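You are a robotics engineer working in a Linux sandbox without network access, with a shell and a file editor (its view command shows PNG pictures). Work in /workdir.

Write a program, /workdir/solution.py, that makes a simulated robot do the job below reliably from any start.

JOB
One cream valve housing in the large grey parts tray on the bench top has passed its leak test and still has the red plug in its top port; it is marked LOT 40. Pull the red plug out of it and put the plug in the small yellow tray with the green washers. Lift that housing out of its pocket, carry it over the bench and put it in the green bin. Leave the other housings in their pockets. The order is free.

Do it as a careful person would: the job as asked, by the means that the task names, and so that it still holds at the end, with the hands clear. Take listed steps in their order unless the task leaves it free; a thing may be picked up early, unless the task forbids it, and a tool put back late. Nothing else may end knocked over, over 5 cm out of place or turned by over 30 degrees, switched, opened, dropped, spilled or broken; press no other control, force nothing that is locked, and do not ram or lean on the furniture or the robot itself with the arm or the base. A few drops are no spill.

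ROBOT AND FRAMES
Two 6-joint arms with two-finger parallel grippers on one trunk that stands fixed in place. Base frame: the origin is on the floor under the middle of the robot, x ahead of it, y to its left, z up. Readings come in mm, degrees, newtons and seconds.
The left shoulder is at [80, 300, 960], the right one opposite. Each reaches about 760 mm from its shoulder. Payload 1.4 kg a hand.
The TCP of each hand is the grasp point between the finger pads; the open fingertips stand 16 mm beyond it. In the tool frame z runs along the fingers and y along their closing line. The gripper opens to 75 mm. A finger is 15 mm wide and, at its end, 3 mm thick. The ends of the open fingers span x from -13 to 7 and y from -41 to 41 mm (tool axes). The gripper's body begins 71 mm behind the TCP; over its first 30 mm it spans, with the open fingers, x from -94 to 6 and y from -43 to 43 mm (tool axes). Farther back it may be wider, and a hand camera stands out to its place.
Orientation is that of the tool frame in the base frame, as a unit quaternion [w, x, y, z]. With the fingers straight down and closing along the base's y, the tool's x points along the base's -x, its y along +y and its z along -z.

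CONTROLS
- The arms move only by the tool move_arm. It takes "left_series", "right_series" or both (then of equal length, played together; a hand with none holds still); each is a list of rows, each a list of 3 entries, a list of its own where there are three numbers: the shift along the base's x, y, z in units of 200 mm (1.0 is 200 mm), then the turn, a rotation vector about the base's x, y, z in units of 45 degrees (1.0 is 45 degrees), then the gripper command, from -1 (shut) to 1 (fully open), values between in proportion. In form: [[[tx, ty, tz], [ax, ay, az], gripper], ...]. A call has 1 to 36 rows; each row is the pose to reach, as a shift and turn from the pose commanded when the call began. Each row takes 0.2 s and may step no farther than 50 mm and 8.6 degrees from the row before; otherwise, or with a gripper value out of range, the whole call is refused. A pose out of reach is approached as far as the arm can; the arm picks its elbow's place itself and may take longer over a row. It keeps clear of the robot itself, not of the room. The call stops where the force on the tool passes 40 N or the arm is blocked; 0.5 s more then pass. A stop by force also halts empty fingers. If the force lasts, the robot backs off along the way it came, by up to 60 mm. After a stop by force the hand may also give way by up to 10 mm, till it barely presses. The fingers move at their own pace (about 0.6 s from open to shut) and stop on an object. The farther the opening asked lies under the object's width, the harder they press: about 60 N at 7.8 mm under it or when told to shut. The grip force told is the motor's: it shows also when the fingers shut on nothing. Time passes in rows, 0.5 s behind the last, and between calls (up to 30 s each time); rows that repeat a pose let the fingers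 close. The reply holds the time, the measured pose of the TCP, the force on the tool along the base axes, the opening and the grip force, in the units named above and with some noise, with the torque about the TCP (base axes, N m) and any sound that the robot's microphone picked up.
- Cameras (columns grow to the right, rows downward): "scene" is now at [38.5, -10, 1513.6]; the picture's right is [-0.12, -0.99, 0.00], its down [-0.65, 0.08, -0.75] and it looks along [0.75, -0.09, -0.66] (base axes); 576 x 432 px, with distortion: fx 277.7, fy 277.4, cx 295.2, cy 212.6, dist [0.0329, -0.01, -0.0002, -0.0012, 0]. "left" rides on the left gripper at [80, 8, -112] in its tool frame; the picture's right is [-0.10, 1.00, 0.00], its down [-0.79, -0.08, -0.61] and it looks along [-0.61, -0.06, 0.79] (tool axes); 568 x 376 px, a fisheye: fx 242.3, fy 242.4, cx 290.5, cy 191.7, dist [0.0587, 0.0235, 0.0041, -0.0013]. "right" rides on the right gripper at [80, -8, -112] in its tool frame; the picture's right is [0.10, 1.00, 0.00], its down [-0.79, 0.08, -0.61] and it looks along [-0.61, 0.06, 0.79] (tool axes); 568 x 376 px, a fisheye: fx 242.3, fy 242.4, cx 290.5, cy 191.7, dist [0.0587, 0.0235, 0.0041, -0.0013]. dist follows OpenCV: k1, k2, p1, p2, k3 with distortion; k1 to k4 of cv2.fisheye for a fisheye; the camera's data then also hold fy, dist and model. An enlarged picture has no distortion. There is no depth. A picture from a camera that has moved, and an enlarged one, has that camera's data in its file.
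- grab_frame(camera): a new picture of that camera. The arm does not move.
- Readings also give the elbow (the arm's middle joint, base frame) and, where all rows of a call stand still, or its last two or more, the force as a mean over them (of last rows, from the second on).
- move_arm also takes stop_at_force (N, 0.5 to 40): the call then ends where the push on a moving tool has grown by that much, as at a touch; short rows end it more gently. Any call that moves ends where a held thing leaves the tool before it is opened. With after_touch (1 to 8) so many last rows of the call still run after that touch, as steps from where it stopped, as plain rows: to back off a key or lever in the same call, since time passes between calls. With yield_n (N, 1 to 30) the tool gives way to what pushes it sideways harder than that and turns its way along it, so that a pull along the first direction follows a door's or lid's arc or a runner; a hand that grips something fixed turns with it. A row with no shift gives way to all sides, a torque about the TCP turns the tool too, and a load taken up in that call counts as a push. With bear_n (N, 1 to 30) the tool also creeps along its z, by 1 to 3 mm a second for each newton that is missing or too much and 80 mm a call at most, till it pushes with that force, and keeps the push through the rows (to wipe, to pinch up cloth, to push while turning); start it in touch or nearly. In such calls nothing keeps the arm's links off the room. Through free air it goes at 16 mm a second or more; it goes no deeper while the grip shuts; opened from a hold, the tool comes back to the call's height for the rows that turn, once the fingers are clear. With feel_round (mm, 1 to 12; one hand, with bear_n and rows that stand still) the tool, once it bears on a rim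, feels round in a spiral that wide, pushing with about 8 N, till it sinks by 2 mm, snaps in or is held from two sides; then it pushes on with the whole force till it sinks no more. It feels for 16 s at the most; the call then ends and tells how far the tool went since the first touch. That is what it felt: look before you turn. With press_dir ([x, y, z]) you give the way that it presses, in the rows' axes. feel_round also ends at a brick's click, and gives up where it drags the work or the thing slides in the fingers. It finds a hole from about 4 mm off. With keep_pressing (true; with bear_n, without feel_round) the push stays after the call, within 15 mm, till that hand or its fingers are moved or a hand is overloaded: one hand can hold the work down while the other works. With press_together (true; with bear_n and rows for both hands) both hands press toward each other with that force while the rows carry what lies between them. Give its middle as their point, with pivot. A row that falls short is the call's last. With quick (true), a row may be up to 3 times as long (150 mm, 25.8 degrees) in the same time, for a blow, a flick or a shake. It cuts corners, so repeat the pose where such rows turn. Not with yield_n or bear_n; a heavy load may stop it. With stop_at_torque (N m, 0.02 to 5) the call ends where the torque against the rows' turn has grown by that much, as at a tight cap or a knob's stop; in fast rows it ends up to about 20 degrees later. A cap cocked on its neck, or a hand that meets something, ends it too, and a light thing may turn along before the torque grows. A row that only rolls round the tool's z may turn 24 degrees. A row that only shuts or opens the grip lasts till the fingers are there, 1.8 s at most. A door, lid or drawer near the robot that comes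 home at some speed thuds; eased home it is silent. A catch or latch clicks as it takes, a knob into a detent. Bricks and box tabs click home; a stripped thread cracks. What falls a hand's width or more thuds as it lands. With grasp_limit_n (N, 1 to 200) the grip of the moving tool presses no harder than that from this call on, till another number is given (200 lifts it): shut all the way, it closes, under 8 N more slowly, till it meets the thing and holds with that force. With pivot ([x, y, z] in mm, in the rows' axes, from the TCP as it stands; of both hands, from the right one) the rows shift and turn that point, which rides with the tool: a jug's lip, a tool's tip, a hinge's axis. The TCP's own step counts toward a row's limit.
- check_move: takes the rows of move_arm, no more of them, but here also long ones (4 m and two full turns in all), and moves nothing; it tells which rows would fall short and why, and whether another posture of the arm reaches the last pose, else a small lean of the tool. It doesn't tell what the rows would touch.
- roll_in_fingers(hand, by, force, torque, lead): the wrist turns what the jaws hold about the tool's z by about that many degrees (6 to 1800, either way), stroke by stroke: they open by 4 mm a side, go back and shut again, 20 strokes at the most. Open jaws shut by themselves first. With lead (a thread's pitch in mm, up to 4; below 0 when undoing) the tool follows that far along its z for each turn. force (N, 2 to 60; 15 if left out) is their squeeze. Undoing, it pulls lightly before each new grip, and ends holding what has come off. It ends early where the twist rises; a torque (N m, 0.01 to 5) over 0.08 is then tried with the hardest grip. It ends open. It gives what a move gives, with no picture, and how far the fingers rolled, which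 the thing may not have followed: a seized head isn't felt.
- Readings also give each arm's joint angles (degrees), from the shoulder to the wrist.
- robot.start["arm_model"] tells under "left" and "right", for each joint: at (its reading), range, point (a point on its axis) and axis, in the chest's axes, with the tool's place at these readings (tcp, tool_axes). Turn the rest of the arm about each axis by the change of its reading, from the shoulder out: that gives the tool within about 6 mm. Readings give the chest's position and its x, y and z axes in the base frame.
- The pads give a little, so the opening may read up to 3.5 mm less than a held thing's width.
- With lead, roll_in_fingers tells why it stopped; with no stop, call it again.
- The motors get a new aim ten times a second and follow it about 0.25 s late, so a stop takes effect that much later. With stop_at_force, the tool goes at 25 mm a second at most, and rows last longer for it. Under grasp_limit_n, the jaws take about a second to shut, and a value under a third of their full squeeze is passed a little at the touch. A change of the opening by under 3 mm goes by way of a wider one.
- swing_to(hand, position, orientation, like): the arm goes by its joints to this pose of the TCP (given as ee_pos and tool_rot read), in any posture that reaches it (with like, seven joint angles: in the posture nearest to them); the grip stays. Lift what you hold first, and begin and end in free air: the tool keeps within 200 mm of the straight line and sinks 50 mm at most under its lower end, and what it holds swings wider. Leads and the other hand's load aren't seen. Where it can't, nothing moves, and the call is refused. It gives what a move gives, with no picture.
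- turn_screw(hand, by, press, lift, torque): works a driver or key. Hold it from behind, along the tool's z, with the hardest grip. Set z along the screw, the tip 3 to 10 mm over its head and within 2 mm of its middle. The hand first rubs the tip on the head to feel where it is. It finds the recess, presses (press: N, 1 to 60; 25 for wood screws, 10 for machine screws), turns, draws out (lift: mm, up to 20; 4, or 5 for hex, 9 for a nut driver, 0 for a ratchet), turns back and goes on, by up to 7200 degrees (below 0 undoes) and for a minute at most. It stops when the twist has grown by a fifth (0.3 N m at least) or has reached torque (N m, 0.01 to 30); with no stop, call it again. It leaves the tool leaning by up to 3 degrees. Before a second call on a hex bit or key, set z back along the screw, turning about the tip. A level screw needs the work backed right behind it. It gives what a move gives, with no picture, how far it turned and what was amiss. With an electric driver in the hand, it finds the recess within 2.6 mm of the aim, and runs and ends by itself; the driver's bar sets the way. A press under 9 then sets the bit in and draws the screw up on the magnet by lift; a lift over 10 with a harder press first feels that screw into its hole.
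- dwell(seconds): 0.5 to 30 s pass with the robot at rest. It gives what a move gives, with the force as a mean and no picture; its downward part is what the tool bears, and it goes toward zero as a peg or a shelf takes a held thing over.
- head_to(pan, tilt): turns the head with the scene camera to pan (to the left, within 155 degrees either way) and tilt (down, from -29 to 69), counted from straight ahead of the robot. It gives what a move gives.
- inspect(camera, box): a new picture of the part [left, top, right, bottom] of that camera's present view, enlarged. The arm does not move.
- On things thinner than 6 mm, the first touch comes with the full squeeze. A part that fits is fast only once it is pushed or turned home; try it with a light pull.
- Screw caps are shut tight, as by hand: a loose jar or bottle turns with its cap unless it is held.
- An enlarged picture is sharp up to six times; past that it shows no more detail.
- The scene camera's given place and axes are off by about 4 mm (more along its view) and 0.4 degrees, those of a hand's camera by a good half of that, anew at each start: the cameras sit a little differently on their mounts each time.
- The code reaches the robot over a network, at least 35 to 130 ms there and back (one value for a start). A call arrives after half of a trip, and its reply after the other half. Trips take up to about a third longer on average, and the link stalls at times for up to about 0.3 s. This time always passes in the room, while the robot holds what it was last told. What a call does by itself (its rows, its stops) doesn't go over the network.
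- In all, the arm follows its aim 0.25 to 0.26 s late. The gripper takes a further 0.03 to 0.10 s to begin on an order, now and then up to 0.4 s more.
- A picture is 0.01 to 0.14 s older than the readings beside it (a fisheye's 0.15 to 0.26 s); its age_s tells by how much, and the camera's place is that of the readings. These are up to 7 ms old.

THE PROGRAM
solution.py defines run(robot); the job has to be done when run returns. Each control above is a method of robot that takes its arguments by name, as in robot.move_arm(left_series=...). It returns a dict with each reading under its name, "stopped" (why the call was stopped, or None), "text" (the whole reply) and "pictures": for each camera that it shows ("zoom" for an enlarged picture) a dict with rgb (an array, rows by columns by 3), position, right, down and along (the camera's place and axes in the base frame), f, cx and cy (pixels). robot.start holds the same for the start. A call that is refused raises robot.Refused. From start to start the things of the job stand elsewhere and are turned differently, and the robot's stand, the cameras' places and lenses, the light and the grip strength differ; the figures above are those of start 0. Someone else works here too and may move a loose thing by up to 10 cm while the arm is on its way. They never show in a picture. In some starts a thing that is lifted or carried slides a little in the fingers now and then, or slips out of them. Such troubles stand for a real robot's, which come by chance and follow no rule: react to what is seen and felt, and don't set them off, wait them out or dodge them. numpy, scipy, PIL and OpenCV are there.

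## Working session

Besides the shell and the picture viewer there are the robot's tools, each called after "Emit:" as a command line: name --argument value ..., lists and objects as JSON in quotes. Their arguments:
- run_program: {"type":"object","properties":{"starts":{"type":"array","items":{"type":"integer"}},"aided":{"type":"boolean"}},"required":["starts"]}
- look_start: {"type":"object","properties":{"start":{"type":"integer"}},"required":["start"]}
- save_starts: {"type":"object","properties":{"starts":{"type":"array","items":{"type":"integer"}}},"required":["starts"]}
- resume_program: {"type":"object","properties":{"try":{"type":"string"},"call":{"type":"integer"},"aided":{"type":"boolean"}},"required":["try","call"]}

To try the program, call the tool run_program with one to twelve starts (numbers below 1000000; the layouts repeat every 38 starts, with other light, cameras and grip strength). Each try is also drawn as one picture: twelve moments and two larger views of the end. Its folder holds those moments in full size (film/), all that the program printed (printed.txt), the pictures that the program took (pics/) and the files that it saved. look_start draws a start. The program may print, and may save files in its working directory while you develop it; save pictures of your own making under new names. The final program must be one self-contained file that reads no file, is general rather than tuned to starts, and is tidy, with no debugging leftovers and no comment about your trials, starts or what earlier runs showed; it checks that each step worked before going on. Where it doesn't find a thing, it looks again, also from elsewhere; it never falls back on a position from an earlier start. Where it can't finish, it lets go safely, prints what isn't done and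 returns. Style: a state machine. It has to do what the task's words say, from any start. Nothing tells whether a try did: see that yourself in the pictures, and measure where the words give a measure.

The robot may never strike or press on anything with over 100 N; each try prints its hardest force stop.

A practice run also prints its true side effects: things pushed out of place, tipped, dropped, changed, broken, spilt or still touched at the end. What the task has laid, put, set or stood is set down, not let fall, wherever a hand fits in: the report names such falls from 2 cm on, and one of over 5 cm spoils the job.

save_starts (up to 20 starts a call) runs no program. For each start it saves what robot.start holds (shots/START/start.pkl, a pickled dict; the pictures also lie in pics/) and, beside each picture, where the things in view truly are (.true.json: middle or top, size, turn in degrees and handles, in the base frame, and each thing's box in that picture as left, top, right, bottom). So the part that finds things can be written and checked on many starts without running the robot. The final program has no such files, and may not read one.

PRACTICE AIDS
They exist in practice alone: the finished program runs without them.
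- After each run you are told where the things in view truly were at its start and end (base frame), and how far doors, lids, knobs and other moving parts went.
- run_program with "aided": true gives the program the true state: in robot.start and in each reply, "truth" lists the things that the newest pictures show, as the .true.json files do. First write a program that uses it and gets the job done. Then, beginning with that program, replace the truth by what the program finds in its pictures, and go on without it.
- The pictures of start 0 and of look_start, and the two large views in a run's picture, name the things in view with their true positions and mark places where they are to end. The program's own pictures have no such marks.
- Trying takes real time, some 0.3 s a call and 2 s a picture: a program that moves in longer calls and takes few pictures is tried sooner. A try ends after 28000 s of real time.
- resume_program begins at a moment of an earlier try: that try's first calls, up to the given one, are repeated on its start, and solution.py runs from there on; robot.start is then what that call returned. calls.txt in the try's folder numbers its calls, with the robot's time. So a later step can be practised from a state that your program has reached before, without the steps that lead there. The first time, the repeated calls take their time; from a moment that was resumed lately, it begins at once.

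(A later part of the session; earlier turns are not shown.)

```bash
cd /workdir; sed -n '331,$p' src/60_job.py
```

```text
        return best

    def way_in(self, hand, container, target):
        """The way down into a container; what stands round it is as far off the readings as it is."""
        name = container.thing.name
        offset = shift(place(target) - place(self.bench.poses[name]))
        others = [(offset @ pose, solid) for pose, solid in self.bench.parts_tray + self.bench.things(without=name)]
        path, quality = plan_descent(hand, self.rig.other(hand), container, target, others)
        if quality < -8:
            raise Setback(f'the {hand.side} hand cannot get into the {name}',
                          'hand_over' if container is BIN_GOAL else 'put_down')
        return path

    def set_down(self, hand, container):
        """Carry the load to a container, lower it by the hand's camera, let go and come back out."""
        thing = container.thing
        target = self.bench.poses[thing.name]
        self.travel(hand, target @ self.way_in(hand, container, target)[0])
        self.check_hold(hand)
        target = self.sight(hand, thing, [target, target @ turn(Z, 180)], 60, (25, 25, 25, 5, 5, 10))
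        self.check_place(thing, target)
        path = self.way_in(hand, container, target)
        if norm(step_between(hand.pose, target @ path[0])[3:]) > 30:
            self.travel(hand, target @ path[0])
        for station in path[:-1]:
            self.rig.settle(hand, target @ station, 3)
            hand.trail.append(hand.pose)
            target = self.sight(hand, thing._replace(least_quality=.55), target, 15, (8, 8, 8, 2, 2, 3))
        self.rig.settle(hand, target @ shift(Z * 8) @ path[-1], 2.5, pace=10)
        self.rig.lower(hand, 8 + container.feel)
        self.rig.release(hand, min(hand.width + 14, OPEN))
        self.laid.add(container.content)
        self.rig.withdraw(hand)

    def unload(self, hand):
        """Set a hand's load, if it has one, down on the bench, where both hands can get at it."""
        if hand.load:
            self.hover(hand, *self.bench.free_spot(*BETWEEN_HANDS))
            hand.trail = [hand.pose]
            self.rig.lower(hand, hand.load.solid.bottom(hand.pose @ hand.held) - BENCH_HEIGHT + 25)
            self.rig.release(hand, hand.ajar)
            self.rig.withdraw(hand)

    # ---- the states

    def begin(self):
        for hand in self.rig.hands:
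            _, y, z = place(hand.pose)
            self.rig.move(hand, shift([260, y, max(z, BENCH_HEIGHT + 130)]) @ attitude(hand.pose), pace=40)
        return 'survey'

    def survey(self):
        """Find the containers, and whatever no hand holds."""
        for container in (TRAY_GOAL, BIN_GOAL):
            name = container.thing.name
            if not self.scan(lambda view: self.bench.spot_container(view, container)) and name not in self.bench.poses:
                raise Setback(f'the {name} is nowhere to be seen')
        if not self.lifted:
            if not self.scan(self.bench.spot_pocketed):
                raise Setback('no housing with a red plug is to be seen')
        elif not self.holder('housing'):
            self.track_down(ANY_HOUSING, BIN_GOAL)
        if not self.plugged and not self.holder('plug'):
            self.track_down(RED_PLUG, TRAY_GOAL)
        return 'decide'

    def decide(self):
        if self.holder('plug'):
            return 'stow_plug'
        if self.holder('housing') and self.plugged:
            return 'pull_plug'
        if self.holder('housing'):
            return 'stow_housing' if self.right.load else 'hand_over'
        if 'housing' not in self.stowed:
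            return 'pick_housing'
        return 'report' if 'plug' in self.stowed else 'pick_plug'

    def pick_housing(self):
        look = ANY_HOUSING if self.lifted else POCKETED_HOUSING
        self.pick(ANY_HOUSING, look, self.left if self.plugged else self.right)
        return 'decide'

    def pick_plug(self):
        self.pick(RED_PLUG, RED_PLUG, self.right)
        return 'decide'

    def pull_plug(self):
        holder = self.holder('housing')
        options = [(tab, shift(np.outer([20, 10, 6, 0], Z)) @ tab.pose @ back([75, 30, 12, 0])) for tab in TABS]
        plan = self.meet(holder, options, 6, shift(-Z * 80), shift(Z * 80))
        puller = plan.hand
        pose = self.approach(plan, ANY_HOUSING, holder.pose @ holder.held)
        port = self.rig.zoom(puller.side, apply(pose, SEATED_PLUG.corners), 20)
        if port.area(port.mask('red').sum(), place(pose)) < 40:
            self.plugged = False
            raise Setback('the plug has already left its port')
        pose = self.seize(plan, PLUGGED_HOUSING, pose)
        puller.trail = [pose @ plan.stations[0]]
        try:
            self.tug(holder, puller, pose[:3, 2])
        except Setback:
            with suppress(Setback):
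                self.rig.grip(puller, plan.grasp.opening)
            raise
        self.plugged, self.meetings = False, 0
        puller.load, puller.held, puller.trail = RED_PLUG, puller.held @ PLUG_SEAT, []
        self.rig.move(puller, shift(25 * pose[:3, 2]) @ puller.pose @ back(50))
        self.check_hold(puller)
        return 'decide'

    def tug(self, holder, puller, axis):
        """Draw the hands apart along the port's axis till the plug is out."""
        goals = {holder: shift(-9 * axis) @ holder.pose, puller: shift(11 * axis) @ puller.pose}
        apart = (place(puller.pose) - place(holder.pose)) @ axis
        strains = {hand: np.zeros(6) for hand in goals}
        for _ in range(13):
            steps = {hand: step_between(hand.pose, goal) for hand, goal in goals.items()}
            strains = {hand: strains[hand] + step for hand, step in steps.items()}
            self.rig.drive({hand: np.outer([.5, 1], step) for hand, step in steps.items()})
            if puller.width < LEAST_WIDTH['plug']:
                raise Setback('the fingers slid off the plug')
            if (place(puller.pose) - place(holder.pose)) @ axis > apart + 18:
                return
        self.rig.drive({hand: np.outer(np.linspace(0, -1, 16), strain) for hand, strain in strains.items()})
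        raise Setback('the plug does not come out')

    def stow_plug(self):
        hand = self.holder('plug')
        self.stand_by(self.rig.other(hand))
        self.set_down(hand, TRAY_GOAL)
        return 'survey'

    def hand_over(self):
        giver = self.holder('housing')
        options = [(grasp, grasp.pose @ back([95, 45, 0])) for grasp in TAKEOVERS[self.rig.other(giver).side]]
        plan = self.meet(giver, options, 0, inverse(giver.held) @ back(70) @ giver.held, np.eye(4))
        self.seize(plan, ANY_HOUSING, self.approach(plan, ANY_HOUSING, giver.pose @ giver.held))
        plan.hand.load, giver.trail = ANY_HOUSING, [giver.pose @ back(75)]
        self.rig.release(giver, giver.ajar)
        self.rig.withdraw(giver)
        self.stand_by(giver)
        self.check_hold(plan.hand)
        return 'decide'

    def stow_housing(self):
        self.set_down(self.right, BIN_GOAL)
        return 'survey'

    def recover(self):
        for hand in self.rig.hands:
            self.rig.withdraw(hand)
        return 'survey'

    def put_down(self):
        """Put down what is held awkwardly, so that it can be taken up anew."""
        self.unload(self.holder('plug') or self.holder('housing'))
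        return 'survey'

    def give_up(self):
        for step in (self.rig.withdraw, self.stand_by, self.unload, self.stand_by):
            for hand in self.rig.hands:
                with suppress(Setback):
                    step(hand)
        return 'report'

    def report(self):
        left_over = [text for text, pending in (
            ('the plug is still in the housing', self.plugged),
            ('the plug was not seen in the yellow tray', 'plug' not in self.stowed),
            ('the housing was not seen in the green bin', 'housing' not in self.stowed)) if pending]
        for name in self.stowed - self.laid:
            print(f'The {name} fell into its place and was not set down')
        print('Not done: ' + '; '.join(left_over) if left_over else 'Done: plug in the tray, housing in the bin')

    def run(self):
        state = 'begin'
        while state:
            try:
                state = getattr(self, state)()
            except Setback as setback:
                print(f'{state}: {setback}')
                self.setbacks[state] += 1
                spent = self.setbacks[state] >= TRIES_PER_STATE or sum(self.setbacks.values()) >= TRIES_IN_ALL
                state = 'give_up' if spent else setback.remedy


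def run(robot):
    Job(robot).run()
```

```bash
cd /workdir; grep -n "STATE\|SETBACK" runs/027_start22/trace.txt | head -40; echo; awk '$1>=135 && $1<=200' runs/027_start22/trace.txt | cut -c1-200 | head -90; ls runs/027_start22 runs/027_start22/film
```

```text
1:  0    0.0 STATE begin
2:  2    2.7 STATE survey
9: 11    8.5 STATE pick_housing
14: 18   16.7 SETBACK in pick_housing the housing is no longer where it was
15: 18   16.7 STATE recover
16: 18   16.7 STATE survey
21: 25   19.4 STATE pick_housing
30: 38   34.9 STATE pull_plug
46: 74   71.1 STATE stow_plug
52: 79   77.0 SETBACK in stow_plug the tray is no longer where it was
53: 79   77.0 STATE recover
54: 79   77.0 STATE survey
58: 85   83.7 STATE stow_plug
71:108  110.0 STATE survey
76:115  114.2 STATE hand_over
91:133  139.9 STATE stow_housing
97:138  148.5 SETBACK in stow_housing the bin is no longer where it was
98:138  148.5 STATE recover
99:138  148.5 STATE survey
100:139  148.5 SETBACK in call the housing slipped out of the right hand
101:139  148.5 STATE recover
103:140  153.3 SETBACK in recover a move was stopped: stopped in row 3 (right hand): the held thing left the tool; the commanded pose is now the measured one
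104:140  153.3 STATE recover
105:140  153.3 STATE survey
137:184  190.1 STATE pick_housing
138:184  190.1 SETBACK in pick_housing the housing is nowhere to be seen
139:184  190.1 STATE recover
140:184  190.1 STATE survey
174:229  227.5 STATE pick_housing
175:229  227.5 SETBACK in pick_housing the housing is nowhere to be seen
176:229  227.5 STATE recover
177:229  227.5 STATE survey
212:274  265.6 STATE pick_housing
213:274  265.6 SETBACK in pick_housing the housing is nowhere to be seen
214:274  265.6 STATE recover
215:274  265.6 STATE survey
249:319  303.9 STATE pick_housing
250:319  303.9 SETBACK in pick_housing the housing is nowhere to be seen
251:319  303.9 STATE recover
252:319  303.9 STATE survey

136  147.0   see right housing OK [555,-265,1133][-106,11,43] [0.93, 0.92, 0.93, 0.54] 0.92 d [0, 1, -1, 0, 0, 0] ([549.0, -268.0, 1140.0], -109.0, 46)
136  147.0   held right [59,-2,31][0,30,179] 35.2
138  148.5   see right bin OK [506,-200,889][171,-1,1] [0.93, 0.93, 0.93, 0.82] 0.93 d [-59, 38, 0, -1, 1, 12] ([505.0, -199.0, 962.0], 168.0, 0)
138  148.5 SETBACK in stow_housing the bin is no longer where it was
138  148.5 STATE recover
138  148.5 STATE survey
139  148.5 SETBACK in call the housing slipped out of the right hand
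139  148.5 STATE recover
140  153.3    TEXT ['heard: thud, thud', 'stopped in row 3 (right hand): the held thing left the tool; the commanded pose is now the measured one']
140  153.3 SETBACK in recover a move was stopped: stopped in row 3 (right hand): the held thing left the tool; the commanded pose is now the measured one
140  153.3 STATE recover
140  153.3 STATE survey
141  154.9   travel right [290,-490,1130][165,50,180] [2, -1, 1, 0, 0, -1]
143  154.9   see scene tray OK [522,14,892][8,0,0] [1.0, 1.0, 1.0, 1.0] 1.0 d [4, 4, -8, 0, 0, 8] ([521.0, 14.0, 912.0], -172.0, 0)
145  154.9   see scene bin OK [511,-199,889][169,0,0] [0.99, 0.82, 0.99, 0.23] 0.99 d [2, 9, -11, 0, 0, 169] ([505.0, -199.0, 962.0], 168.0, 0)
147  154.9   stowed? housing False
148  154.9   see scene housing FAIL [315,-549,979][-74,44,-179] [0.12, 0.17, 0.15, 0.32] 0.34 d [1, -2, -1, -1, -1, 0]
148  154.9   loose? housing None
151  158.4   stowed? housing False
151  158.4   loose? housing None
154  160.2   stowed? housing False
155  160.2   see scene housing FAIL [306,-559,980][-69,50,-166] [0.4, 0.2, 0.27, 0.29] 0.4 d [-18, 2, 0, 7, -8, 11]
156  160.2   see scene housing FAIL [306,-558,981][-68,50,-165] [0.23, 0.14, 0.38, 0.17] 0.39 d [-18, 46, 30, -4, 78, -162]
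157  160.2   see scene housing OK [433,-734,942][-179,1,-136] [0.53, 0.43, 0.55, 0.65] 0.65 d [-12, 4, 4, 2, -126, -128]
157  160.2   see scene housing FAIL [436,-733,943][-169,9,-135] [0.51, 0.45, 0.48, 0.44] 0.51 d [2, 1, 1, 0, -8, 9]
157  160.2   loose? housing None
160  165.7   stowed? housing False
161  165.7   see scene housing FAIL [286,-606,937][49,4,135] [0.24, 0.1, 0.14, 0.12] 0.28 d [-24, -58, -45, 113, -29, 9]
161  165.7   loose? housing None
164  168.6   stowed? housing False
165  168.6   see scene housing FAIL [336,-557,978][117,-53,174] [0.23, 0.2, 0.13, 0.06] 0.29 d [-32, 24, 41, -22, 62, -65]
165  168.6   loose? housing None
166  172.2   travel left [370,160,1120][165,35,180] [-2, 2, -2, 0, 0, 0]
170  174.4   stowed? housing False
172  175.5   see left housing FAIL [383,-558,953][104,-1,175] [0.4, 0.3, 0.23, 0.2] 0.4 d [26, 33, 10, 25, -44, -29]
174  178.1   see left housing FAIL [284,-196,917][147,-13,-87] [0.08, 0.1, 0.06, 0.21] 0.27 d [-2, -26, -38, 106, -78, -9]
174  178.1   loose? housing None
175  182.2   travel left [290,490,1130][-165,50,-180] [0, -1, 0, 0, 1, 1]
176  184.3   travel right [370,-200,1120][-170,35,-180] [-2, 0, -2, 1, 0, 1]
180  186.6   stowed? housing False
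180  186.6   loose? housing None
181  188.9   travel right [290,-490,1130][165,50,180] [0, -1, -2, 0, 0, -1]
184  190.1   stowed? plug True
184  190.1 STATE pick_housing
184  190.1 SETBACK in pick_housing the housing is nowhere to be seen
184  190.1 STATE recover
184  190.1 STATE survey
186  190.1   see scene tray OK [522,14,892][8,0,0] [1.0, 1.0, 1.0, 1.0] 1.0 d [4, 4, -8, 0, 0, 8] ([521.0, 14.0, 912.0], -172.0, 0)
188  190.1   see scene bin OK [511,-199,889][169,0,0] [0.99, 0.82, 0.99, 0.21] 0.99 d [2, 9, -11, 0, 0, 169] ([505.0, -199.0, 962.0], 168.0, 0)
190  190.1   stowed? housing False
191  190.1   see scene housing FAIL [314,-548,980][-74,44,-178] [0.11, 0.13, 0.16, 0.15] 0.32 d [1, -1, 0, -1, -1, 0]
191  190.1   loose? housing None
194  193.6   stowed? housing False
195  193.6   see scene housing FAIL [678,-329,983][148,-49,14] [0.08, 0.26, 0.1, 0.25] 0.26 d [29, -16, 2, -77, -157, 14]
195  193.6   loose? housing None
198  196.7   stowed? housing False
199  196.7   see scene housing FAIL [307,-559,980][-67,50,-165] [0.38, 0.26, 0.2, 0.15] 0.38 d [0, -2, 0, 8, -8, -3]
200  196.7   see scene housing OK [434,-734,942][-179,1,-136] [0.57, 0.5, 0.54, 0.66] 0.68 d [-11, 3, 4, -3, 126, 128]
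200  196.7   see scene housing FAIL [436,-733,943][-170,9,-135] [0.49, 0.4, 0.47, 0.41] 0.49 d [2, 1, 1, 0, -7, 9]
runs/027_start22:
calls.txt
film
film.png
fit_007.jpg
fit_007.pkl
fit_009.jpg
fit_009.pkl
fit_011.jpg
fit_011.pkl
fit_015.jpg
fit_015.pkl
fit_018.jpg
fit_018.pkl
fit_021.jpg
fit_021.pkl
fit_023.jpg
fit_023.pkl
fit_025.jpg
fit_025.pkl
fit_028.jpg
fit_028.pkl
fit_032.jpg
fit_032.pkl
fit_038.jpg
fit_038.pkl
fit_040.jpg
fit_040.pkl
fit_045.jpg
fit_045.pkl
fit_048.jpg
fit_048.pkl
fit_054.jpg
fit_054.pkl
fit_058.jpg
fit_058.pkl
fit_074.jpg
fit_074.pkl
fit_077.jpg
fit_077.pkl
fit_079.jpg
fit_079.pkl
fit_083.jpg
fit_083.pkl
fit_085.jpg
fit_085.pkl
fit_089.jpg
fit_089.pkl
fit_091.jpg
fit_091.pkl
fit_094.jpg
fit_094.pkl
fit_097.jpg
fit_097.pkl
fit_101.jpg
fit_101.pkl
fit_111.jpg
fit_111.pkl
fit_113.jpg
fit_113.pkl
fit_117.jpg
fit_117.pkl
fit_121.jpg
fit_121.pkl
fit_125.jpg
fit_125.pkl
fit_133.jpg
fit_133.pkl
fit_136.jpg
fit_136.pkl
fit_138.jpg
fit_138.pkl
fit_143.jpg
fit_143.pkl
fit_145.jpg
fit_145.pkl
fit_148.jpg
fit_148.pkl
fit_155.jpg
fit_155.pkl
fit_156.jpg
fit_156.pkl
fit_157.jpg
fit_157.pkl
fit_161.jpg
fit_161.pkl
fit_165.jpg
fit_165.pkl
fit_172.jpg
fit_172.pkl
fit_174.jpg
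fit_174.pkl
fit_186.jpg
fit_186.pkl
fit_188.jpg
fit_188.pkl
fit_191.jpg
fit_191.pkl
fit_195.jpg
fit_195.pkl
fit_199.jpg
fit_199.pkl
fit_200.jpg
fit_200.pkl
fit_201.jpg
fit_201.pkl
fit_205.jpg
fit_205.pkl
fit_206.jpg
fit_206.pkl
fit_210.jpg
fit_210.pkl
fit_217.jpg
fit_217.pkl
fit_219.jpg
fit_219.pkl
fit_231.jpg
fit_231.pkl
fit_233.jpg
fit_233.pkl
fit_236.jpg
fit_236.pkl
fit_237.jpg
fit_237.pkl
fit_241.jpg
fit_241.pkl
fit_245.jpg
fit_245.pkl
fit_246.jpg
fit_246.pkl
fit_247.jpg
fit_247.pkl
fit_251.jpg
fit_251.pkl
fit_255.jpg
fit_255.pkl
fit_262.jpg
fit_262.pkl
fit_264.jpg
fit_264.pkl
fit_276.jpg
fit_276.pkl
fit_278.jpg
fit_278.pkl
fit_281.jpg
fit_281.pkl
fit_285.jpg
fit_285.pkl
fit_289.jpg
fit_289.pkl
fit_290.jpg
fit_290.pkl
fit_291.jpg
fit_291.pkl
fit_295.jpg
fit_295.pkl
fit_296.jpg
fit_296.pkl
fit_300.jpg
fit_300.pkl
fit_307.jpg
fit_307.pkl
fit_309.jpg
fit_309.pkl
fit_321.jpg
fit_321.pkl
fit_323.jpg
fit_323.pkl
fit_326.jpg
fit_326.pkl
fit_333.jpg
fit_333.pkl
fit_334.jpg
fit_334.pkl
fit_335.jpg
fit_335.pkl
fit_339.jpg
fit_339.pkl
fit_343.jpg
fit_343.pkl
fit_350.jpg
fit_350.pkl
fit_352.jpg
fit_352.pkl
pics
printed.txt
solution.py
trace.txt

runs/027_start22/film:
00_0s.png
01_44s.png
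02_108s.png
03_156s.png
04_197s.png
05_228s.png
06_241s.png
07_267s.png
08_304s.png
09_308s.png
10_318s.png
11_340s.png
```

```bash
cd /workdir; sed -n 86,106p runs/027_start22/trace.txt | cut -c1-220; echo; sed -n 128,146p runs/027_start22/calls.txt | cut -c1-420; cat dev/trace.py | head -80
```

```text
129  133.7   grip left 75 75.0 [514,224,1093][53,19,95]
131  138.9   travel left [290,490,1130][-165,50,-180] [0, -1, -4, 0, 0, 0]
133  139.9   see right housing OK [562,179,1056][-58,-5,60] [0.95, 0.96, 0.94, 0.8] 0.97 d [0, -1, 3, 0, 0, 0] ([555.0, 179.0, 1064.0], -60.0, 62)
133  139.9   held right [58,-3,30][0,31,180] 35.2
133  139.9    FAKE bin [ 53.4 -39.4   0. ]
133  139.9 STATE stow_housing
133  139.9   descent 15.9 [-7,-9,59][93,-1,9]
134  146.0   travel right [514,-322,1153][-81,32,-127] [3, 5, -10, -1, 1, -1]
136  147.0   see right housing OK [555,-265,1133][-106,11,43] [0.93, 0.92, 0.93, 0.54] 0.92 d [0, 1, -1, 0, 0, 0] ([549.0, -268.0, 1140.0], -109.0, 46)
136  147.0   held right [59,-2,31][0,30,179] 35.2
138  148.5   see right bin OK [506,-200,889][171,-1,1] [0.93, 0.93, 0.93, 0.82] 0.93 d [-59, 38, 0, -1, 1, 12] ([505.0, -199.0, 962.0], 168.0, 0)
138  148.5 SETBACK in stow_housing the bin is no longer where it was
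138  148.5 STATE recover
138  148.5 STATE survey
139  148.5 SETBACK in call the housing slipped out of the right hand
139  148.5 STATE recover
140  153.3    TEXT ['heard: thud, thud', 'stopped in row 3 (right hand): the held thing left the tool; the commanded pose is now the measured one']
140  153.3 SETBACK in recover a move was stopped: stopped in row 3 (right hand): the held thing left the tool; the commanded pose is now the measured one
140  153.3 STATE recover
140  153.3 STATE survey
141  154.9   travel right [290,-490,1130][165,50,180] [2, -1, 1, 0, 0, -1]

128 132.6 s move_arm
129 133.7 s move_arm
130 135.1 s move_arm
131 138.9 s move_arm
132 139.9 s dwell
133 140.0 s inspect
134 146.0 s move_arm
135 147.0 s dwell
136 147.1 s inspect
137 148.5 s dwell
138 148.5 s inspect
139 152.2 s move_arm
140 153.3 s move_arm
141 154.9 s move_arm
142 154.9 s grab_frame
143 155.0 s inspect
144 155.3 s grab_frame
145 155.4 s inspect
146 155.7 s grab_frame


# ---- DEV TRACE (not part of the final program)
import pickle as _pk, time as _tm
np.set_printoptions(precision=1, suppress=True, linewidth=200)
_LOG = open('trace.txt', 'w')
_S = {'t': 0, 'n': 0, 'job': None, 'looks': []}
def _say(*a):
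    print(f"{_S['n']:3d} {_S['t']:6.1f}", *a, file=_LOG, flush=True)
def _p(T):
    R = Rotation.from_matrix(T[:3, :3]).as_euler('ZYX', degrees=True)
    return f'{place(T).round().astype(int).tolist()}{R.round().astype(int).tolist()}'.replace(' ', '')
def _wrap(cls, name, after=None, before=None):
    f = getattr(cls, name) if isinstance(cls, type) else cls[name]
    def g(*a, **k):
        if before: before(*a, **k)
        t = _tm.process_time()
        try: r = f(*a, **k)
        except Setback as e:
            if not hasattr(e, 'said'): e.said = 1; _say('SETBACK in', name, e)
            raise
        _S['dt'] = _tm.process_time() - t
        if after: after(r, *a, **k)
        return r
    if isinstance(cls, type): setattr(cls, name, g)
    else: cls[name] = g
def _pre(self, control, **k): _S['n'] += 1
def _call(r, self, control, **k):
    _S['t'] = self.readings['time']
    ex = [l for l in r.get('text', '').split('\n') if l and not l.startswith(('time', 'left_', 'right_', 'chest', 'head', 'left joints', 'right joints'))]
    if ex and control not in ('grab_frame', 'inspect'): _say('   TEXT', ex)
    if 'truth' in r and control in ('grab_frame', 'inspect'): _S['truth'] = r['truth']
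    for x in r.get('truth', []):
        if x['name'] in ('yellow small parts tray', 'green parts bin', 'parts tray'):
            old = _S.setdefault(x['name'], x)
            if norm(np.subtract(old['centre'], x['centre'])) > 2 or abs(old['yaw'] - x['yaw']) > 2:
                _say('   MOVED', x['name'], old['centre'], old['yaw'], '->', x['centre'], x['yaw']); _S[x['name']] = x
_wrap(Rig, 'call', _call, _pre)
def _view(v, self, name, picture): v.rgb, v.picture, v.n, v.name, v.white = picture['rgb'], picture, _S['n'], name, self.whites[name]
_wrap(Rig, 'view', _view)
_fit = fit
def fit(*a):
    s = _fit(*a); _S.setdefault('fits', []).append(s); return s
def _locate(r, view, thing, guesses, *a, **k):
    fits = _S.pop('fits', []); b = max(fits, key=lambda s: s.quality) if fits else None
    if r is not None: b = [s for s in fits if s.pose is r][0]
    g = np.reshape(guesses, (-1, 4, 4))[0]
    names = {'housing': 'valve housing', 'plug': 'red port plug', 'tray': 'yellow small parts tray', 'bin': 'green parts bin'}
    tr = [x for x in _S.get('truth', []) if x['name'] == names[thing.name] and b and norm(np.array(x['centre']) - place(b.pose)) < 110]
    _say('  see', view.name, thing.name, 'OK' if r is not None else 'FAIL', b and _p(b.pose), [float(round(s.quality, 2)) for s in fits[:4]], b and float(round(b.quality, 2)), 'd', b and step_between(g, b.pose).round().astype(int).tolist(), *[(x['centre'], x['yaw'], x['tilt']) for x in tr[:1]])
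    if b:
        im = view.rgb.copy()
        for part in thing.parts:
            P, N, d, w, vis = measure(view, thing, part, b.pose, 2)
            for u, ww, vv in zip(view.project(apply(b.pose, P)), w, vis):
                cv2.circle(im, tuple(int(q) for q in np.clip(np.round(u), -999, 9999)), 1, (255, 0, 255) if ww > .3 else (0, 255, 255) if not vv else (0, 0, 255), -1)
        cv2.putText(im, f'{view.n} {thing.name} {b.quality:.2f}', (5, 20), 0, .7, (255, 255, 0), 2)
        _pk.dump(dict(picture=view.picture, white=view.white, hidden=view.maps['hidden'] > .5, name=thing.name, parts=len(thing.parts), pocket=thing is POCKETED_HOUSING, pose=b.pose, q=b.quality, guesses=guesses, args=(a, k), cam=view.name, truth=tr[:1]), open(f'fit_{view.n:03d}.pkl', 'wb'))
        cv2.imwrite(f'fit_{view.n:03d}.jpg', im[:, :, ::-1])
_wrap(globals(), 'locate', _locate)
_wrap(globals(), 'plan_descent', lambda r, h, *a: _say('  descent', round(float(r[1]), 1), r[0] is not None and _p(r[0][-1] @ h.held)))
_wrap(Rig, 'grip', lambda r, self, hand, o: _say('  grip', hand.side, round(o), hand.width, _p(hand.pose)))
_wrap(Rig, 'travel', lambda r, self, hand, goal, *a: _say('  travel', hand.side, _p(goal), step_between(goal, hand.pose).round().astype(int).tolist()))
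def _settle(r, self, hand, goal, tol, **k):
    if tol < 3: _say('  settle', hand.side, step_between(goal, hand.pose), 'room', round(float(hand.room(goal))))
_wrap(Rig, 'settle', _settle)
_wrap(Job, 'check_hold', lambda r, self, hand: _say('  held', hand.side, _p(inverse(hand.held)), hand.width))
for _n in 'begin survey pick_housing pick_plug pull_plug stow_plug hand_over stow_housing recover put_down give_up report'.split():
    _wrap(Job, _n, before=lambda self, *a, _n=_n: _say('STATE', _n))
_wrap(Rig, 'lower', lambda r, self, hand, d: _say('  lowered', round(_S['z'] - place(hand.pose)[2], 1), 'of', d), lambda self, hand, d: _S.update(z=place(hand.pose)[2]))
_wrap(Job, 'plan_pick', lambda r, *a: _say('  pick', r.hand.side, round(float(r.quality), 1), _p(r.stations[-1]), r.grasp.opening))
_wrap(Job, 'meet', lambda r, *a: _say('  meet', r.hand.side, round(float(r.quality), 1), _p(r.grasp.pose)))
_wrap(Bench, 'spot_stowed', lambda r, self, v, c: _say('  stowed?', c.content, r))
_wrap(Bench, 'spot_loose', lambda r, self, v, t, n: _say('  loose?', t.name, r and _p(self.poses[t.name])))
```

View /workdir/runs/027_start22/film.png

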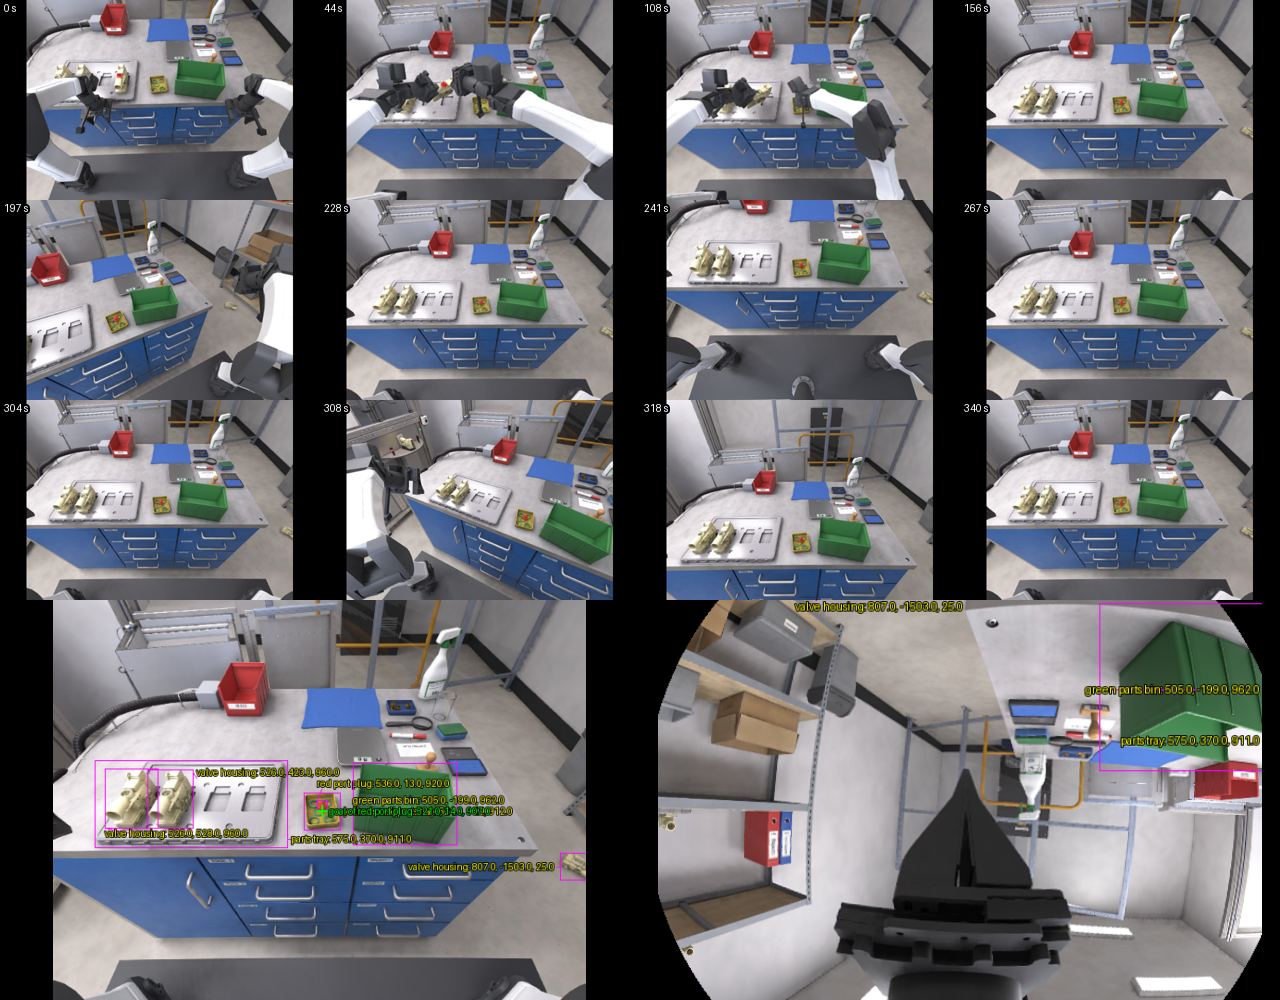

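```bash
cd /workdir; grep -l MOVED runs/*/trace.txt | head -40; echo; grep -h -B3 -A2 MOVED runs/0[12]*/trace.txt | cut -c1-200 | head -60; echo; for f in runs/0[12]*/printed.txt; do if grep -q "slipped\|left the tool\|no longer" $f; then echo "$f: $(grep "slipped\|left the tool\|no longer" $f | cut -c1-70 | tr '\n' '|')"; fi; done
```

```text
runs/016_start2/trace.txt
runs/024_start8/trace.txt
runs/025_start36/trace.txt
runs/025_start6/trace.txt
runs/025_start8/trace.txt
runs/026_start15/trace.txt

129  141.6   search [-1, -15, 54, -30, 11, -32, 5, 30] 10.3 0.4s
133  145.6   see right bin OK [487,-397,892][-139,0,0] [0.65] d [1, 1, 1, 0, 0, 0] ([448.0, -339.0, 962.0], -140.0, 0)
137  149.4   see right bin OK [489,-395,892][-139,0,0] [0.52] d [2, 1, 0, 0, 0, 0] ([448.0, -339.0, 962.0], -140.0, 0)
138  151.2    MOVED green parts bin [448.0, -339.0, 962.0] -140.0 -> [452.0, -343.0, 972.0] -140.0
139  152.6    MOVED green parts bin [452.0, -343.0, 972.0] -140.0 -> [471.0, -379.0, 989.0] -134.0
140  153.7    MOVED green parts bin [471.0, -379.0, 989.0] -134.0 -> [478.0, -389.0, 962.0] -133.0
144  156.9   see right bin OK [474,-394,896][-132,-2,0] [1.0] d [-15, 2, 4, -1, 2, 7] ([478.0, -389.0, 962.0], -133.0, 0)
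146  159.9   settle right [ 0.9 -1.2  0.4  0.  -0.1  0.3] room 47
--
112  113.6    DROP ['stow_housing', 'right', 'mid', 1] [601,-43,1161][-83,10,53]
114  113.6 SETBACK in call the housing slipped out of the right hand
114  113.6 STATE recover
115  119.2    MOVED yellow small parts tray [485.0, 24.0, 912.0] -62.0 -> [484.0, 26.0, 912.0] -62.0
115  119.2    MOVED green parts bin [553.0, -236.0, 962.0] 160.0 -> [551.0, -245.0, 962.0] 159.0
115  119.2 STATE survey
116  123.0   travel right [290,-490,1130][165,50,180] [-2, -2, 10, -2, -1, 1]
--
107  112.6 SETBACK in settle the right hand is held back
107  112.6 STATE recover
107  112.6 STATE survey
108  117.6    MOVED green parts bin [564.0, -266.0, 962.0] -14.0 -> [563.0, -276.0, 962.0] -15.0
108  117.6   travel right [540,-488,971][-150,50,-180] [1, -1, 3, -1, 0, 0]
110  117.6   see scene tray OK [564,-39,904][112,0,0] [0.83, 0.83, 0.83, 0.83] 0.83 d [-7, 5, 4, 0, 0, 112] ([567.0, -35.0, 912.0], 112.0, 0)
--
123  145.7   held left [-67,-10,26][156,36,142] 34.6
124  151.1   travel left [495,119,1078][-87,-12,-158] [-4, 1, 15, 2, 3, 2]
125  152.1   meet right 0.0 [-5,6,48][90,50,180]
127  159.8    MOVED parts tray [625.0, 320.0, 911.0] 90.0 -> [635.0, 321.0, 911.0] 92.0
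127  159.8   travel right [399,176,1009][-80,36,-72] [-18, 3, -4, 0, 1, 0]
132  162.9   see right housing OK [527,157,1003][79,44,-50] [0.78, 0.77, 0.78, 0.77] 0.78 d [1, 19, -5, 9, 7, -1] ([515.0, 152.0, 1003.0], 77.0, 61)
--
117  117.6    DROP ['stow_housing', 'right', 'mid', 1] [555,11,1189][-78,7,61]
119  117.6 SETBACK in call the housing slipped out of the right hand
119  117.6 STATE recover
120  123.2    MOVED yellow small parts tray [485.0, 24.0, 912.0] -62.0 -> [476.0, 23.0, 912.0] -61.0
120  123.2 STATE survey
121  127.2   travel right [290,-490,1130][165,50,180] [-2, -3, 9, -1, 0, 0]
--
127  130.1    DROP ['stow_housing', 'right', 'mid', 1] [546,-29,1115][-89,4,38]
129  130.1 SETBACK in call the housing slipped out of the right hand
129  130.1 STATE recover
130  135.9    MOVED yellow small parts tray [539.0, -1.0, 912.0] -125.0 -> [515.0, 12.0, 912.0] -128.0
130  135.9 STATE survey
131  139.5   travel right [290,-490,1130][165,50,180] [4, -2, -5, 1, 1, 1]

runs/016_start4/printed.txt:     raise Setback(f'the {name} slipped out of the {hand.side} hand')|<run_path>.Setback: the housing slipped out of the left hand|
runs/016_start6/printed.txt:     raise Setback(f'the {name} slipped out of the {hand.side} hand')|<run_path>.Setback: the housing slipped out of the left hand|
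runs/019_start6/printed.txt: pick_housing: the housing slipped out of the left hand|
runs/022_start23/printed.txt: pick_housing: the housing slipped out of the left hand|
runs/024_start0/printed.txt: pull_plug: the housing slipped out of the left hand|
runs/024_start1/printed.txt: stow_plug: the plug slipped out of the right hand|
runs/024_start34/printed.txt: stow_plug: the plug slipped out of the right hand|
runs/024_start35/printed.txt: stow_plug: the housing slipped out of the left hand|
runs/024_start7/printed.txt: hand_over: the housing slipped out of the left hand|
runs/024_start8/printed.txt: stow_housing: the housing slipped out of the right hand|
runs/025_start2/printed.txt: pull_plug: the housing slipped out of the left hand|
runs/025_start35/printed.txt: stow_plug: the housing slipped out of the left hand|
runs/025_start36/printed.txt: pull_plug: the housing slipped out of the left hand|
runs/025_start37/printed.txt: pull_plug: the housing slipped out of the left hand|
runs/025_start4/printed.txt: pull_plug: the housing slipped out of the left hand|
runs/025_start5/printed.txt: pull_plug: the housing slipped out of the left hand|
runs/025_start6/printed.txt: pick_housing: the housing slipped out of the left hand|pull_plug: the housing slipped out of the left hand|
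runs/025_start8/printed.txt: stow_housing: the housing slipped out of the right hand|
runs/026_start10/printed.txt: pull_plug: the housing slipped out of the left hand|
runs/026_start11/printed.txt: pull_plug: the housing slipped out of the left hand|
runs/026_start12/printed.txt: survey: the housing slipped out of the left hand|
runs/026_start13/printed.txt: stow_plug: the housing slipped out of the left hand|stow_housing: the housing slipped out of the right hand|recover: a move was stopped: stopped in row 2 (right hand): the held t|
runs/026_start14/printed.txt: hand_over: the housing slipped out of the left hand|
runs/026_start15/printed.txt: stow_housing: the housing slipped out of the right hand|
runs/026_start16/printed.txt: stow_plug: the plug slipped out of the right hand|
runs/026_start36/printed.txt: pull_plug: the housing slipped out of the left hand|
runs/026_start6/printed.txt: pull_plug: the housing slipped out of the left hand|
runs/026_start9/printed.txt: pull_plug: the housing slipped out of the left hand|
runs/027_start17/printed.txt: pick_housing: the housing is no longer where it was|stow_plug: the tray is no longer where it was|
runs/027_start18/printed.txt: pick_housing: the housing is no longer where it was|
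runs/027_start19/printed.txt: stow_plug: the tray is no longer where it was|stow_housing: the bin is no longer where it was|
runs/027_start20/printed.txt: pick_housing: the housing is no longer where it was|stow_plug: the tray is no longer where it was|stow_housing: the bin is no longer where it was|
runs/027_start21/printed.txt: pick_housing: the housing is no longer where it was|stow_plug: the tray is no longer where it was|stow_housing: the bin is no longer where it was|
runs/027_start22/printed.txt: pick_housing: the housing is no longer where it was|stow_plug: the tray is no longer where it was|stow_housing: the bin is no longer where it was|survey: the housing slipped out of the right hand|recover: a move was stopped: stopped in row 3 (right hand): the held t|
```

```bash
cd /workdir; cat src/10_geometry.py src/20_shapes.py
```

```text
"""Unplug the passed valve housing, put its plug in the yellow tray and the housing in the green bin.

The left hand lifts the housing by its tube. The right hand pulls the plug, sets it down in the
tray, takes the housing over and sets it down in the bin. Things are located by fitting their
outlines to the pictures. The arms are soft and their readings are off by centimetres, so every
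approach is steered by the hand's own camera. Lengths are in mm, angles in degrees, and poses
are 4x4 matrices, often a stack of them.
"""
import itertools
from collections import Counter, namedtuple
from contextlib import suppress
from functools import lru_cache

import cv2
import numpy as np
from scipy import ndimage
from scipy.spatial import ConvexHull
from scipy.spatial.transform import Rotation

X, Y, Z = np.eye(3)


# ------------------------------------------------------------------ poses

def shift(by):
    by = np.asarray(by, float)
    pose = np.tile(np.eye(4), by.shape[:-1] + (1, 1))
    pose[..., :3, 3] = by
    return pose


def spin(vector):
    """The turn given by a rotation vector."""
    vector = np.asarray(vector, float)
    pose = shift(0 * vector)
    turns = Rotation.from_rotvec(vector.reshape(-1, 3), degrees=True).as_matrix()
    pose[..., :3, :3] = turns.reshape(vector.shape + (3,))
    return pose


def turn(axis, angle):
    return spin(np.multiply.outer(angle, axis))


def aim(heading, lean):
    """A tool whose fingers lean from straight down toward a heading."""
    return turn(Z, heading) @ turn(Y, 180 - np.asarray(lean))


def back(distance):
    """A tool this far back along its fingers."""
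    return shift(np.multiply.outer(distance, -Z))


def place(pose):
    return pose[..., :3, 3]


def attitude(pose):
    return shift(-place(pose)) @ pose


def apply(pose, points):
    points = np.asarray(points, float)
    offset = place(pose) if points.ndim == 1 else place(pose)[..., None, :]
    return points @ np.swapaxes(pose[..., :3, :3], -1, -2) + offset


def inverse(pose):
    return np.linalg.inv(pose)


def step_between(start, end):
    """Shift and rotation vector, along the base axes, that lead from one pose to another."""
    turns = end[..., :3, :3] @ np.swapaxes(start[..., :3, :3], -1, -2)
    vector = Rotation.from_matrix(turns.reshape(-1, 3, 3)).as_rotvec(degrees=True)
    return np.concatenate([place(end) - place(start), vector.reshape(turns.shape[:-1])], -1)


def stepped(pose, step):
    step = np.asarray(step, float)
    return shift(place(pose) + step[..., :3]) @ spin(step[..., 3:]) @ attitude(pose)


def blend(start, end, share):
    return stepped(start, np.multiply.outer(share, step_between(start, end)))


def norm(vectors):
    return np.linalg.norm(vectors, axis=-1)


def unit(vectors):
    return vectors / np.maximum(norm(vectors), 1e-9)[..., None]


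def dot(a, b):
    return (a * b).sum(-1)


def ramp(value, zero, one):
    return np.clip((value - zero) / (one - zero), 0, 1)


def tilt_of(pose):
    return np.degrees(np.arccos(np.clip(pose[..., 2, 2], -1, 1)))


# ------------------------------------------------------------------ shapes

class Solid:
    """A union of convex pieces, each given by its corner points."""

    def __init__(self, pieces):
        self.pieces = pieces
        self.corners = np.vstack(pieces)
        self.planes, self.faces, edges = [], [], []
        for piece in pieces:
            hull = ConvexHull(piece)
            normals = hull.equations[:, :3]
            self.planes.append(np.unique(hull.equations.round(5), axis=0))
            self.faces += list(piece[hull.simplices])
            for face, (triangle, neighbours) in enumerate(zip(hull.simplices, hull.neighbors)):
                for corner, other in enumerate(neighbours):
                    if other > face and normals[face] @ normals[other] < 1 - 1e-8:
                        ends = piece[np.delete(triangle, corner)]
                        edges.append([*ends, normals[face], normals[other]])
        self.edges = np.array(edges)

    @lru_cache(maxsize=None)
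    def skin(self, spacing=16):
        """Points spread over the surface."""
        spread = [self.corners]
        for face in self.faces:
            count = int(norm(face - np.roll(face, 1, 0)).max() / spacing * 1.5) + 1
            shares = [(i, j, count - i - j) for i in range(count + 1) for j in range(count + 1 - i)]
            spread.append(np.array(shares) @ face / count)
        points = np.vstack(spread)
        points = points[self.gap(points) > -1]
        return points[np.unique((points / spacing).round(), axis=0, return_index=True)[1]]

    def gap(self, points):
        """How far each point is outside, at least."""
        return np.min([(p[:, :3] @ points.T + p[:, 3:]).max(0) for p in self.planes], axis=0)

    def bottom(self, poses):
        return apply(poses, self.corners)[..., 2].min(-1)

    def depth(self, eye, rays):
        """Where each ray from the eye first meets the solid, in lengths of that ray."""
        first = np.full(len(rays), np.inf)
        for planes in self.planes:
            slope = rays @ planes[:, :3].T
            slope[np.abs(slope) < 1e-12] = 1e-12
            cross = -(planes[:, :3] @ eye + planes[:, 3]) / slope
            enter = np.where(slope < 0, cross, 0).max(1)
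            leave = np.where(slope > 0, cross, np.inf).min(1)
            first = np.where(enter < leave, np.minimum(first, enter), first)
        return first

    def outline(self, eye, spacing):
        """Points on the outline as seen from the eye, with their outward normals."""
        a, b, one, other = self.edges.transpose(1, 0, 2)
        rim = (dot(eye - a, one) > 0) != (dot(eye - a, other) > 0)
        a, b, outward = a[rim], b[rim], (one + other)[rim]
        normals = np.cross(b - a, a - eye)
        counts = np.maximum(np.round(norm(normals) / norm((a + b) / 2 - eye) / spacing), 1).astype(int)
        normals = unit(normals) * np.sign(dot(normals, outward))[:, None]
        edge = np.repeat(np.arange(len(counts)), counts)
        along = (np.arange(len(edge)) - (np.cumsum(counts) - counts)[edge] + .5) / counts[edge]
        points, normals = a[edge] + (b - a)[edge] * along[:, None], normals[edge]
        free = np.isinf(self.depth(eye, points + .3 * normals - eye))
        return points[free], normals[free]


def box(xs, ys, zs):
    return np.array(list(itertools.product(xs, ys, zs)), float)


def span(half):
    return -half, half


def chamfered(xs, ys, zs, cut):
    return np.vstack([box((xs[0] + cut, xs[1] - cut), ys, zs), box(xs, (ys[0] + cut, ys[1] - cut), zs)])


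def lathe(axis, centre, rings, sides=16):
    """A round piece about a coordinate axis, from (place along it, radius) pairs."""
    angles = np.arange(sides) * 2 * np.pi / sides
    circle = np.c_[np.cos(angles), np.sin(angles)]
    return np.vstack([np.insert(circle * radius + centre, axis, at, axis=1) for at, radius in rings])


def tapered(piece, half_top, height, inset):
    """A piece of a container whose walls stand farther in at the bottom."""
    scale = 1 - (1 - piece[:, 2:] / height) * inset / np.array(half_top)
    return np.c_[piece[:, :2] * scale, piece[:, 2]]


# The housing's frame lies in its middle, with the tube toward -x and the plug toward +z.
HOUSING_TOP = [
    chamfered((-70, 47.4), span(26.2), (-37.5, -18), 4.2),
    chamfered((-22.2, 47.4), span(22.7), (-19, 15.2), 2.4),
    box((46.4, 74), span(17.8), (-38, 15.2)),
    box((45.9, 73.9), span(13.7), (14.2, 39.5)),
    np.vstack([box((10.4, 46.9), span(16.4), (14.2, 28.1)), box((13.4, 46.9), span(13.4), [31.1])]),
    lathe(2, (-5.1, 0), [(14.2, 13.9), (28.6, 13.9)]),
    lathe(0, (0, 17.9), [(-74, 18), (-37.2, 18), (-18.2, 12)]),
    lathe(1, (45.4, 42.5), [(7, 8.7), (10, 8.7)], 10),
    box((-57.7, -21.2), span(23.4), (9.5, 12.5))]
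HOUSING_FOOT = [
    box((46.4, 74), span(17.8), (-41.4, -37)),
    np.vstack([box((-16.6, 46.3), span(25.9), [-36.5]), box((4.6, 46.3), span(25.9), [-51.5])])]
POCKETED = Solid(HOUSING_TOP)
HOUSING = Solid(HOUSING_TOP + HOUSING_FOOT)
POCKET_HEIGHT, PARTS_TRAY_HEIGHT = 60, 22

# The plug's frame lies in its middle, with the tab toward +z and flat across x.
PLUG_SEAT = shift([-5.1, 0, 33])
PLUG_HEAD = [lathe(2, (0, 0), [(-4.4, 14.4), (-2.5, 14.4)], 24), box(span(1.5), span(9.8), (-3, 12.5))]
PLUG = Solid(PLUG_HEAD + [lathe(2, (0, 0), [(-12.5, 9), (-4, 10)])])
SEATED_PLUG = Solid([apply(PLUG_SEAT, piece) for piece in PLUG_HEAD])

# The containers' frames lie on the bench under their middles; the bin's low front is toward -y.
BIN_HALF, BIN_HEIGHT, BIN_FLOOR = (75.5, 117.5), 125, 4
BIN_SIDES = [box((side * 72.5, side * 75.5), span(115), (0, BIN_HEIGHT)) for side in (1, -1)]
BIN_BACK = box(span(73), (114.5, 117.5), (0, BIN_HEIGHT))
BIN_LEDGE = box(span(70), (104, 115), (108, 116))
BIN, BIN_WALLS, BIN_BLOCK = (Solid([tapered(piece, BIN_HALF, BIN_HEIGHT, 3.5) for piece in pieces]) for pieces in (
    [*BIN_SIDES, BIN_BACK, box(span(73), span(115), (0, BIN_FLOOR)), box(span(73), (-117.5, -114.5), (0, 70)),
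     *(box((side * 66.5, side * 73.5), (-117.5, -114), (0, BIN_HEIGHT)) for side in (1, -1))],
    [*BIN_SIDES, *(piece * [1, end, 1] for piece in (BIN_BACK, BIN_LEDGE) for end in (1, -1))],
    [box(*map(span, BIN_HALF), (0, BIN_HEIGHT))]))
TRAY_HALF, TRAY_HEIGHT, WASHER_TOP = (57, 45.4), 24, 10
TRAY_BLOCK = Solid([tapered(chamfered(span(57), span(45.4), (0, TRAY_HEIGHT), 4), TRAY_HALF, TRAY_HEIGHT, 4)])
TRAY = Solid([*(box((side * 53, side * 57), span(45.4), (0, TRAY_HEIGHT)) for side in (1, -1)),
              *(box(span(57), (side * 41.4, side * 45.4), (0, TRAY_HEIGHT)) for side in (1, -1))])

BENCH_HEIGHT = 900
BENCH = Solid([box(span(2000), span(2000), (-500, 0))])


@lru_cache(maxsize=None)
def finger_pieces(opening):
    blade = [(7, 16, 3), (-13, 16, 3), (-87, -51, 22), (7, -51, 22)]
    return [piece * [1, side, 1] for side in (1, -1) for piece in (
        np.array([(x, opening / 2 + k * thick, z) for x, z, thick in blade for k in (0, 1)]),
        box((-100, 7), (opening / 2, opening / 2 + 29), (-70, -51)))]


@lru_cache(maxsize=None)
def hand_solid(side, opening):
    """The gripper with its wrist and camera, in the tool frame."""
    lens = 8 if side == 'left' else -8
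    return Solid(finger_pieces(opening) + [
        box((-98, 6), span(45), (-101, -59)),
        lathe(2, (-43, 0), [(-101, 33), (-200, 33)], 8),
        box((-135, -43), span(36), (-215, -135)),
        box((-85, -5), span(42), (-280, -200)),
        np.vstack([box((-20, -10), span(7), (-142, -128)), box((85, 95), (lens - 7, lens + 7), (-129, -115))]),
        box((76, 106), (lens - 13, lens + 13), (-138, -106))])
```

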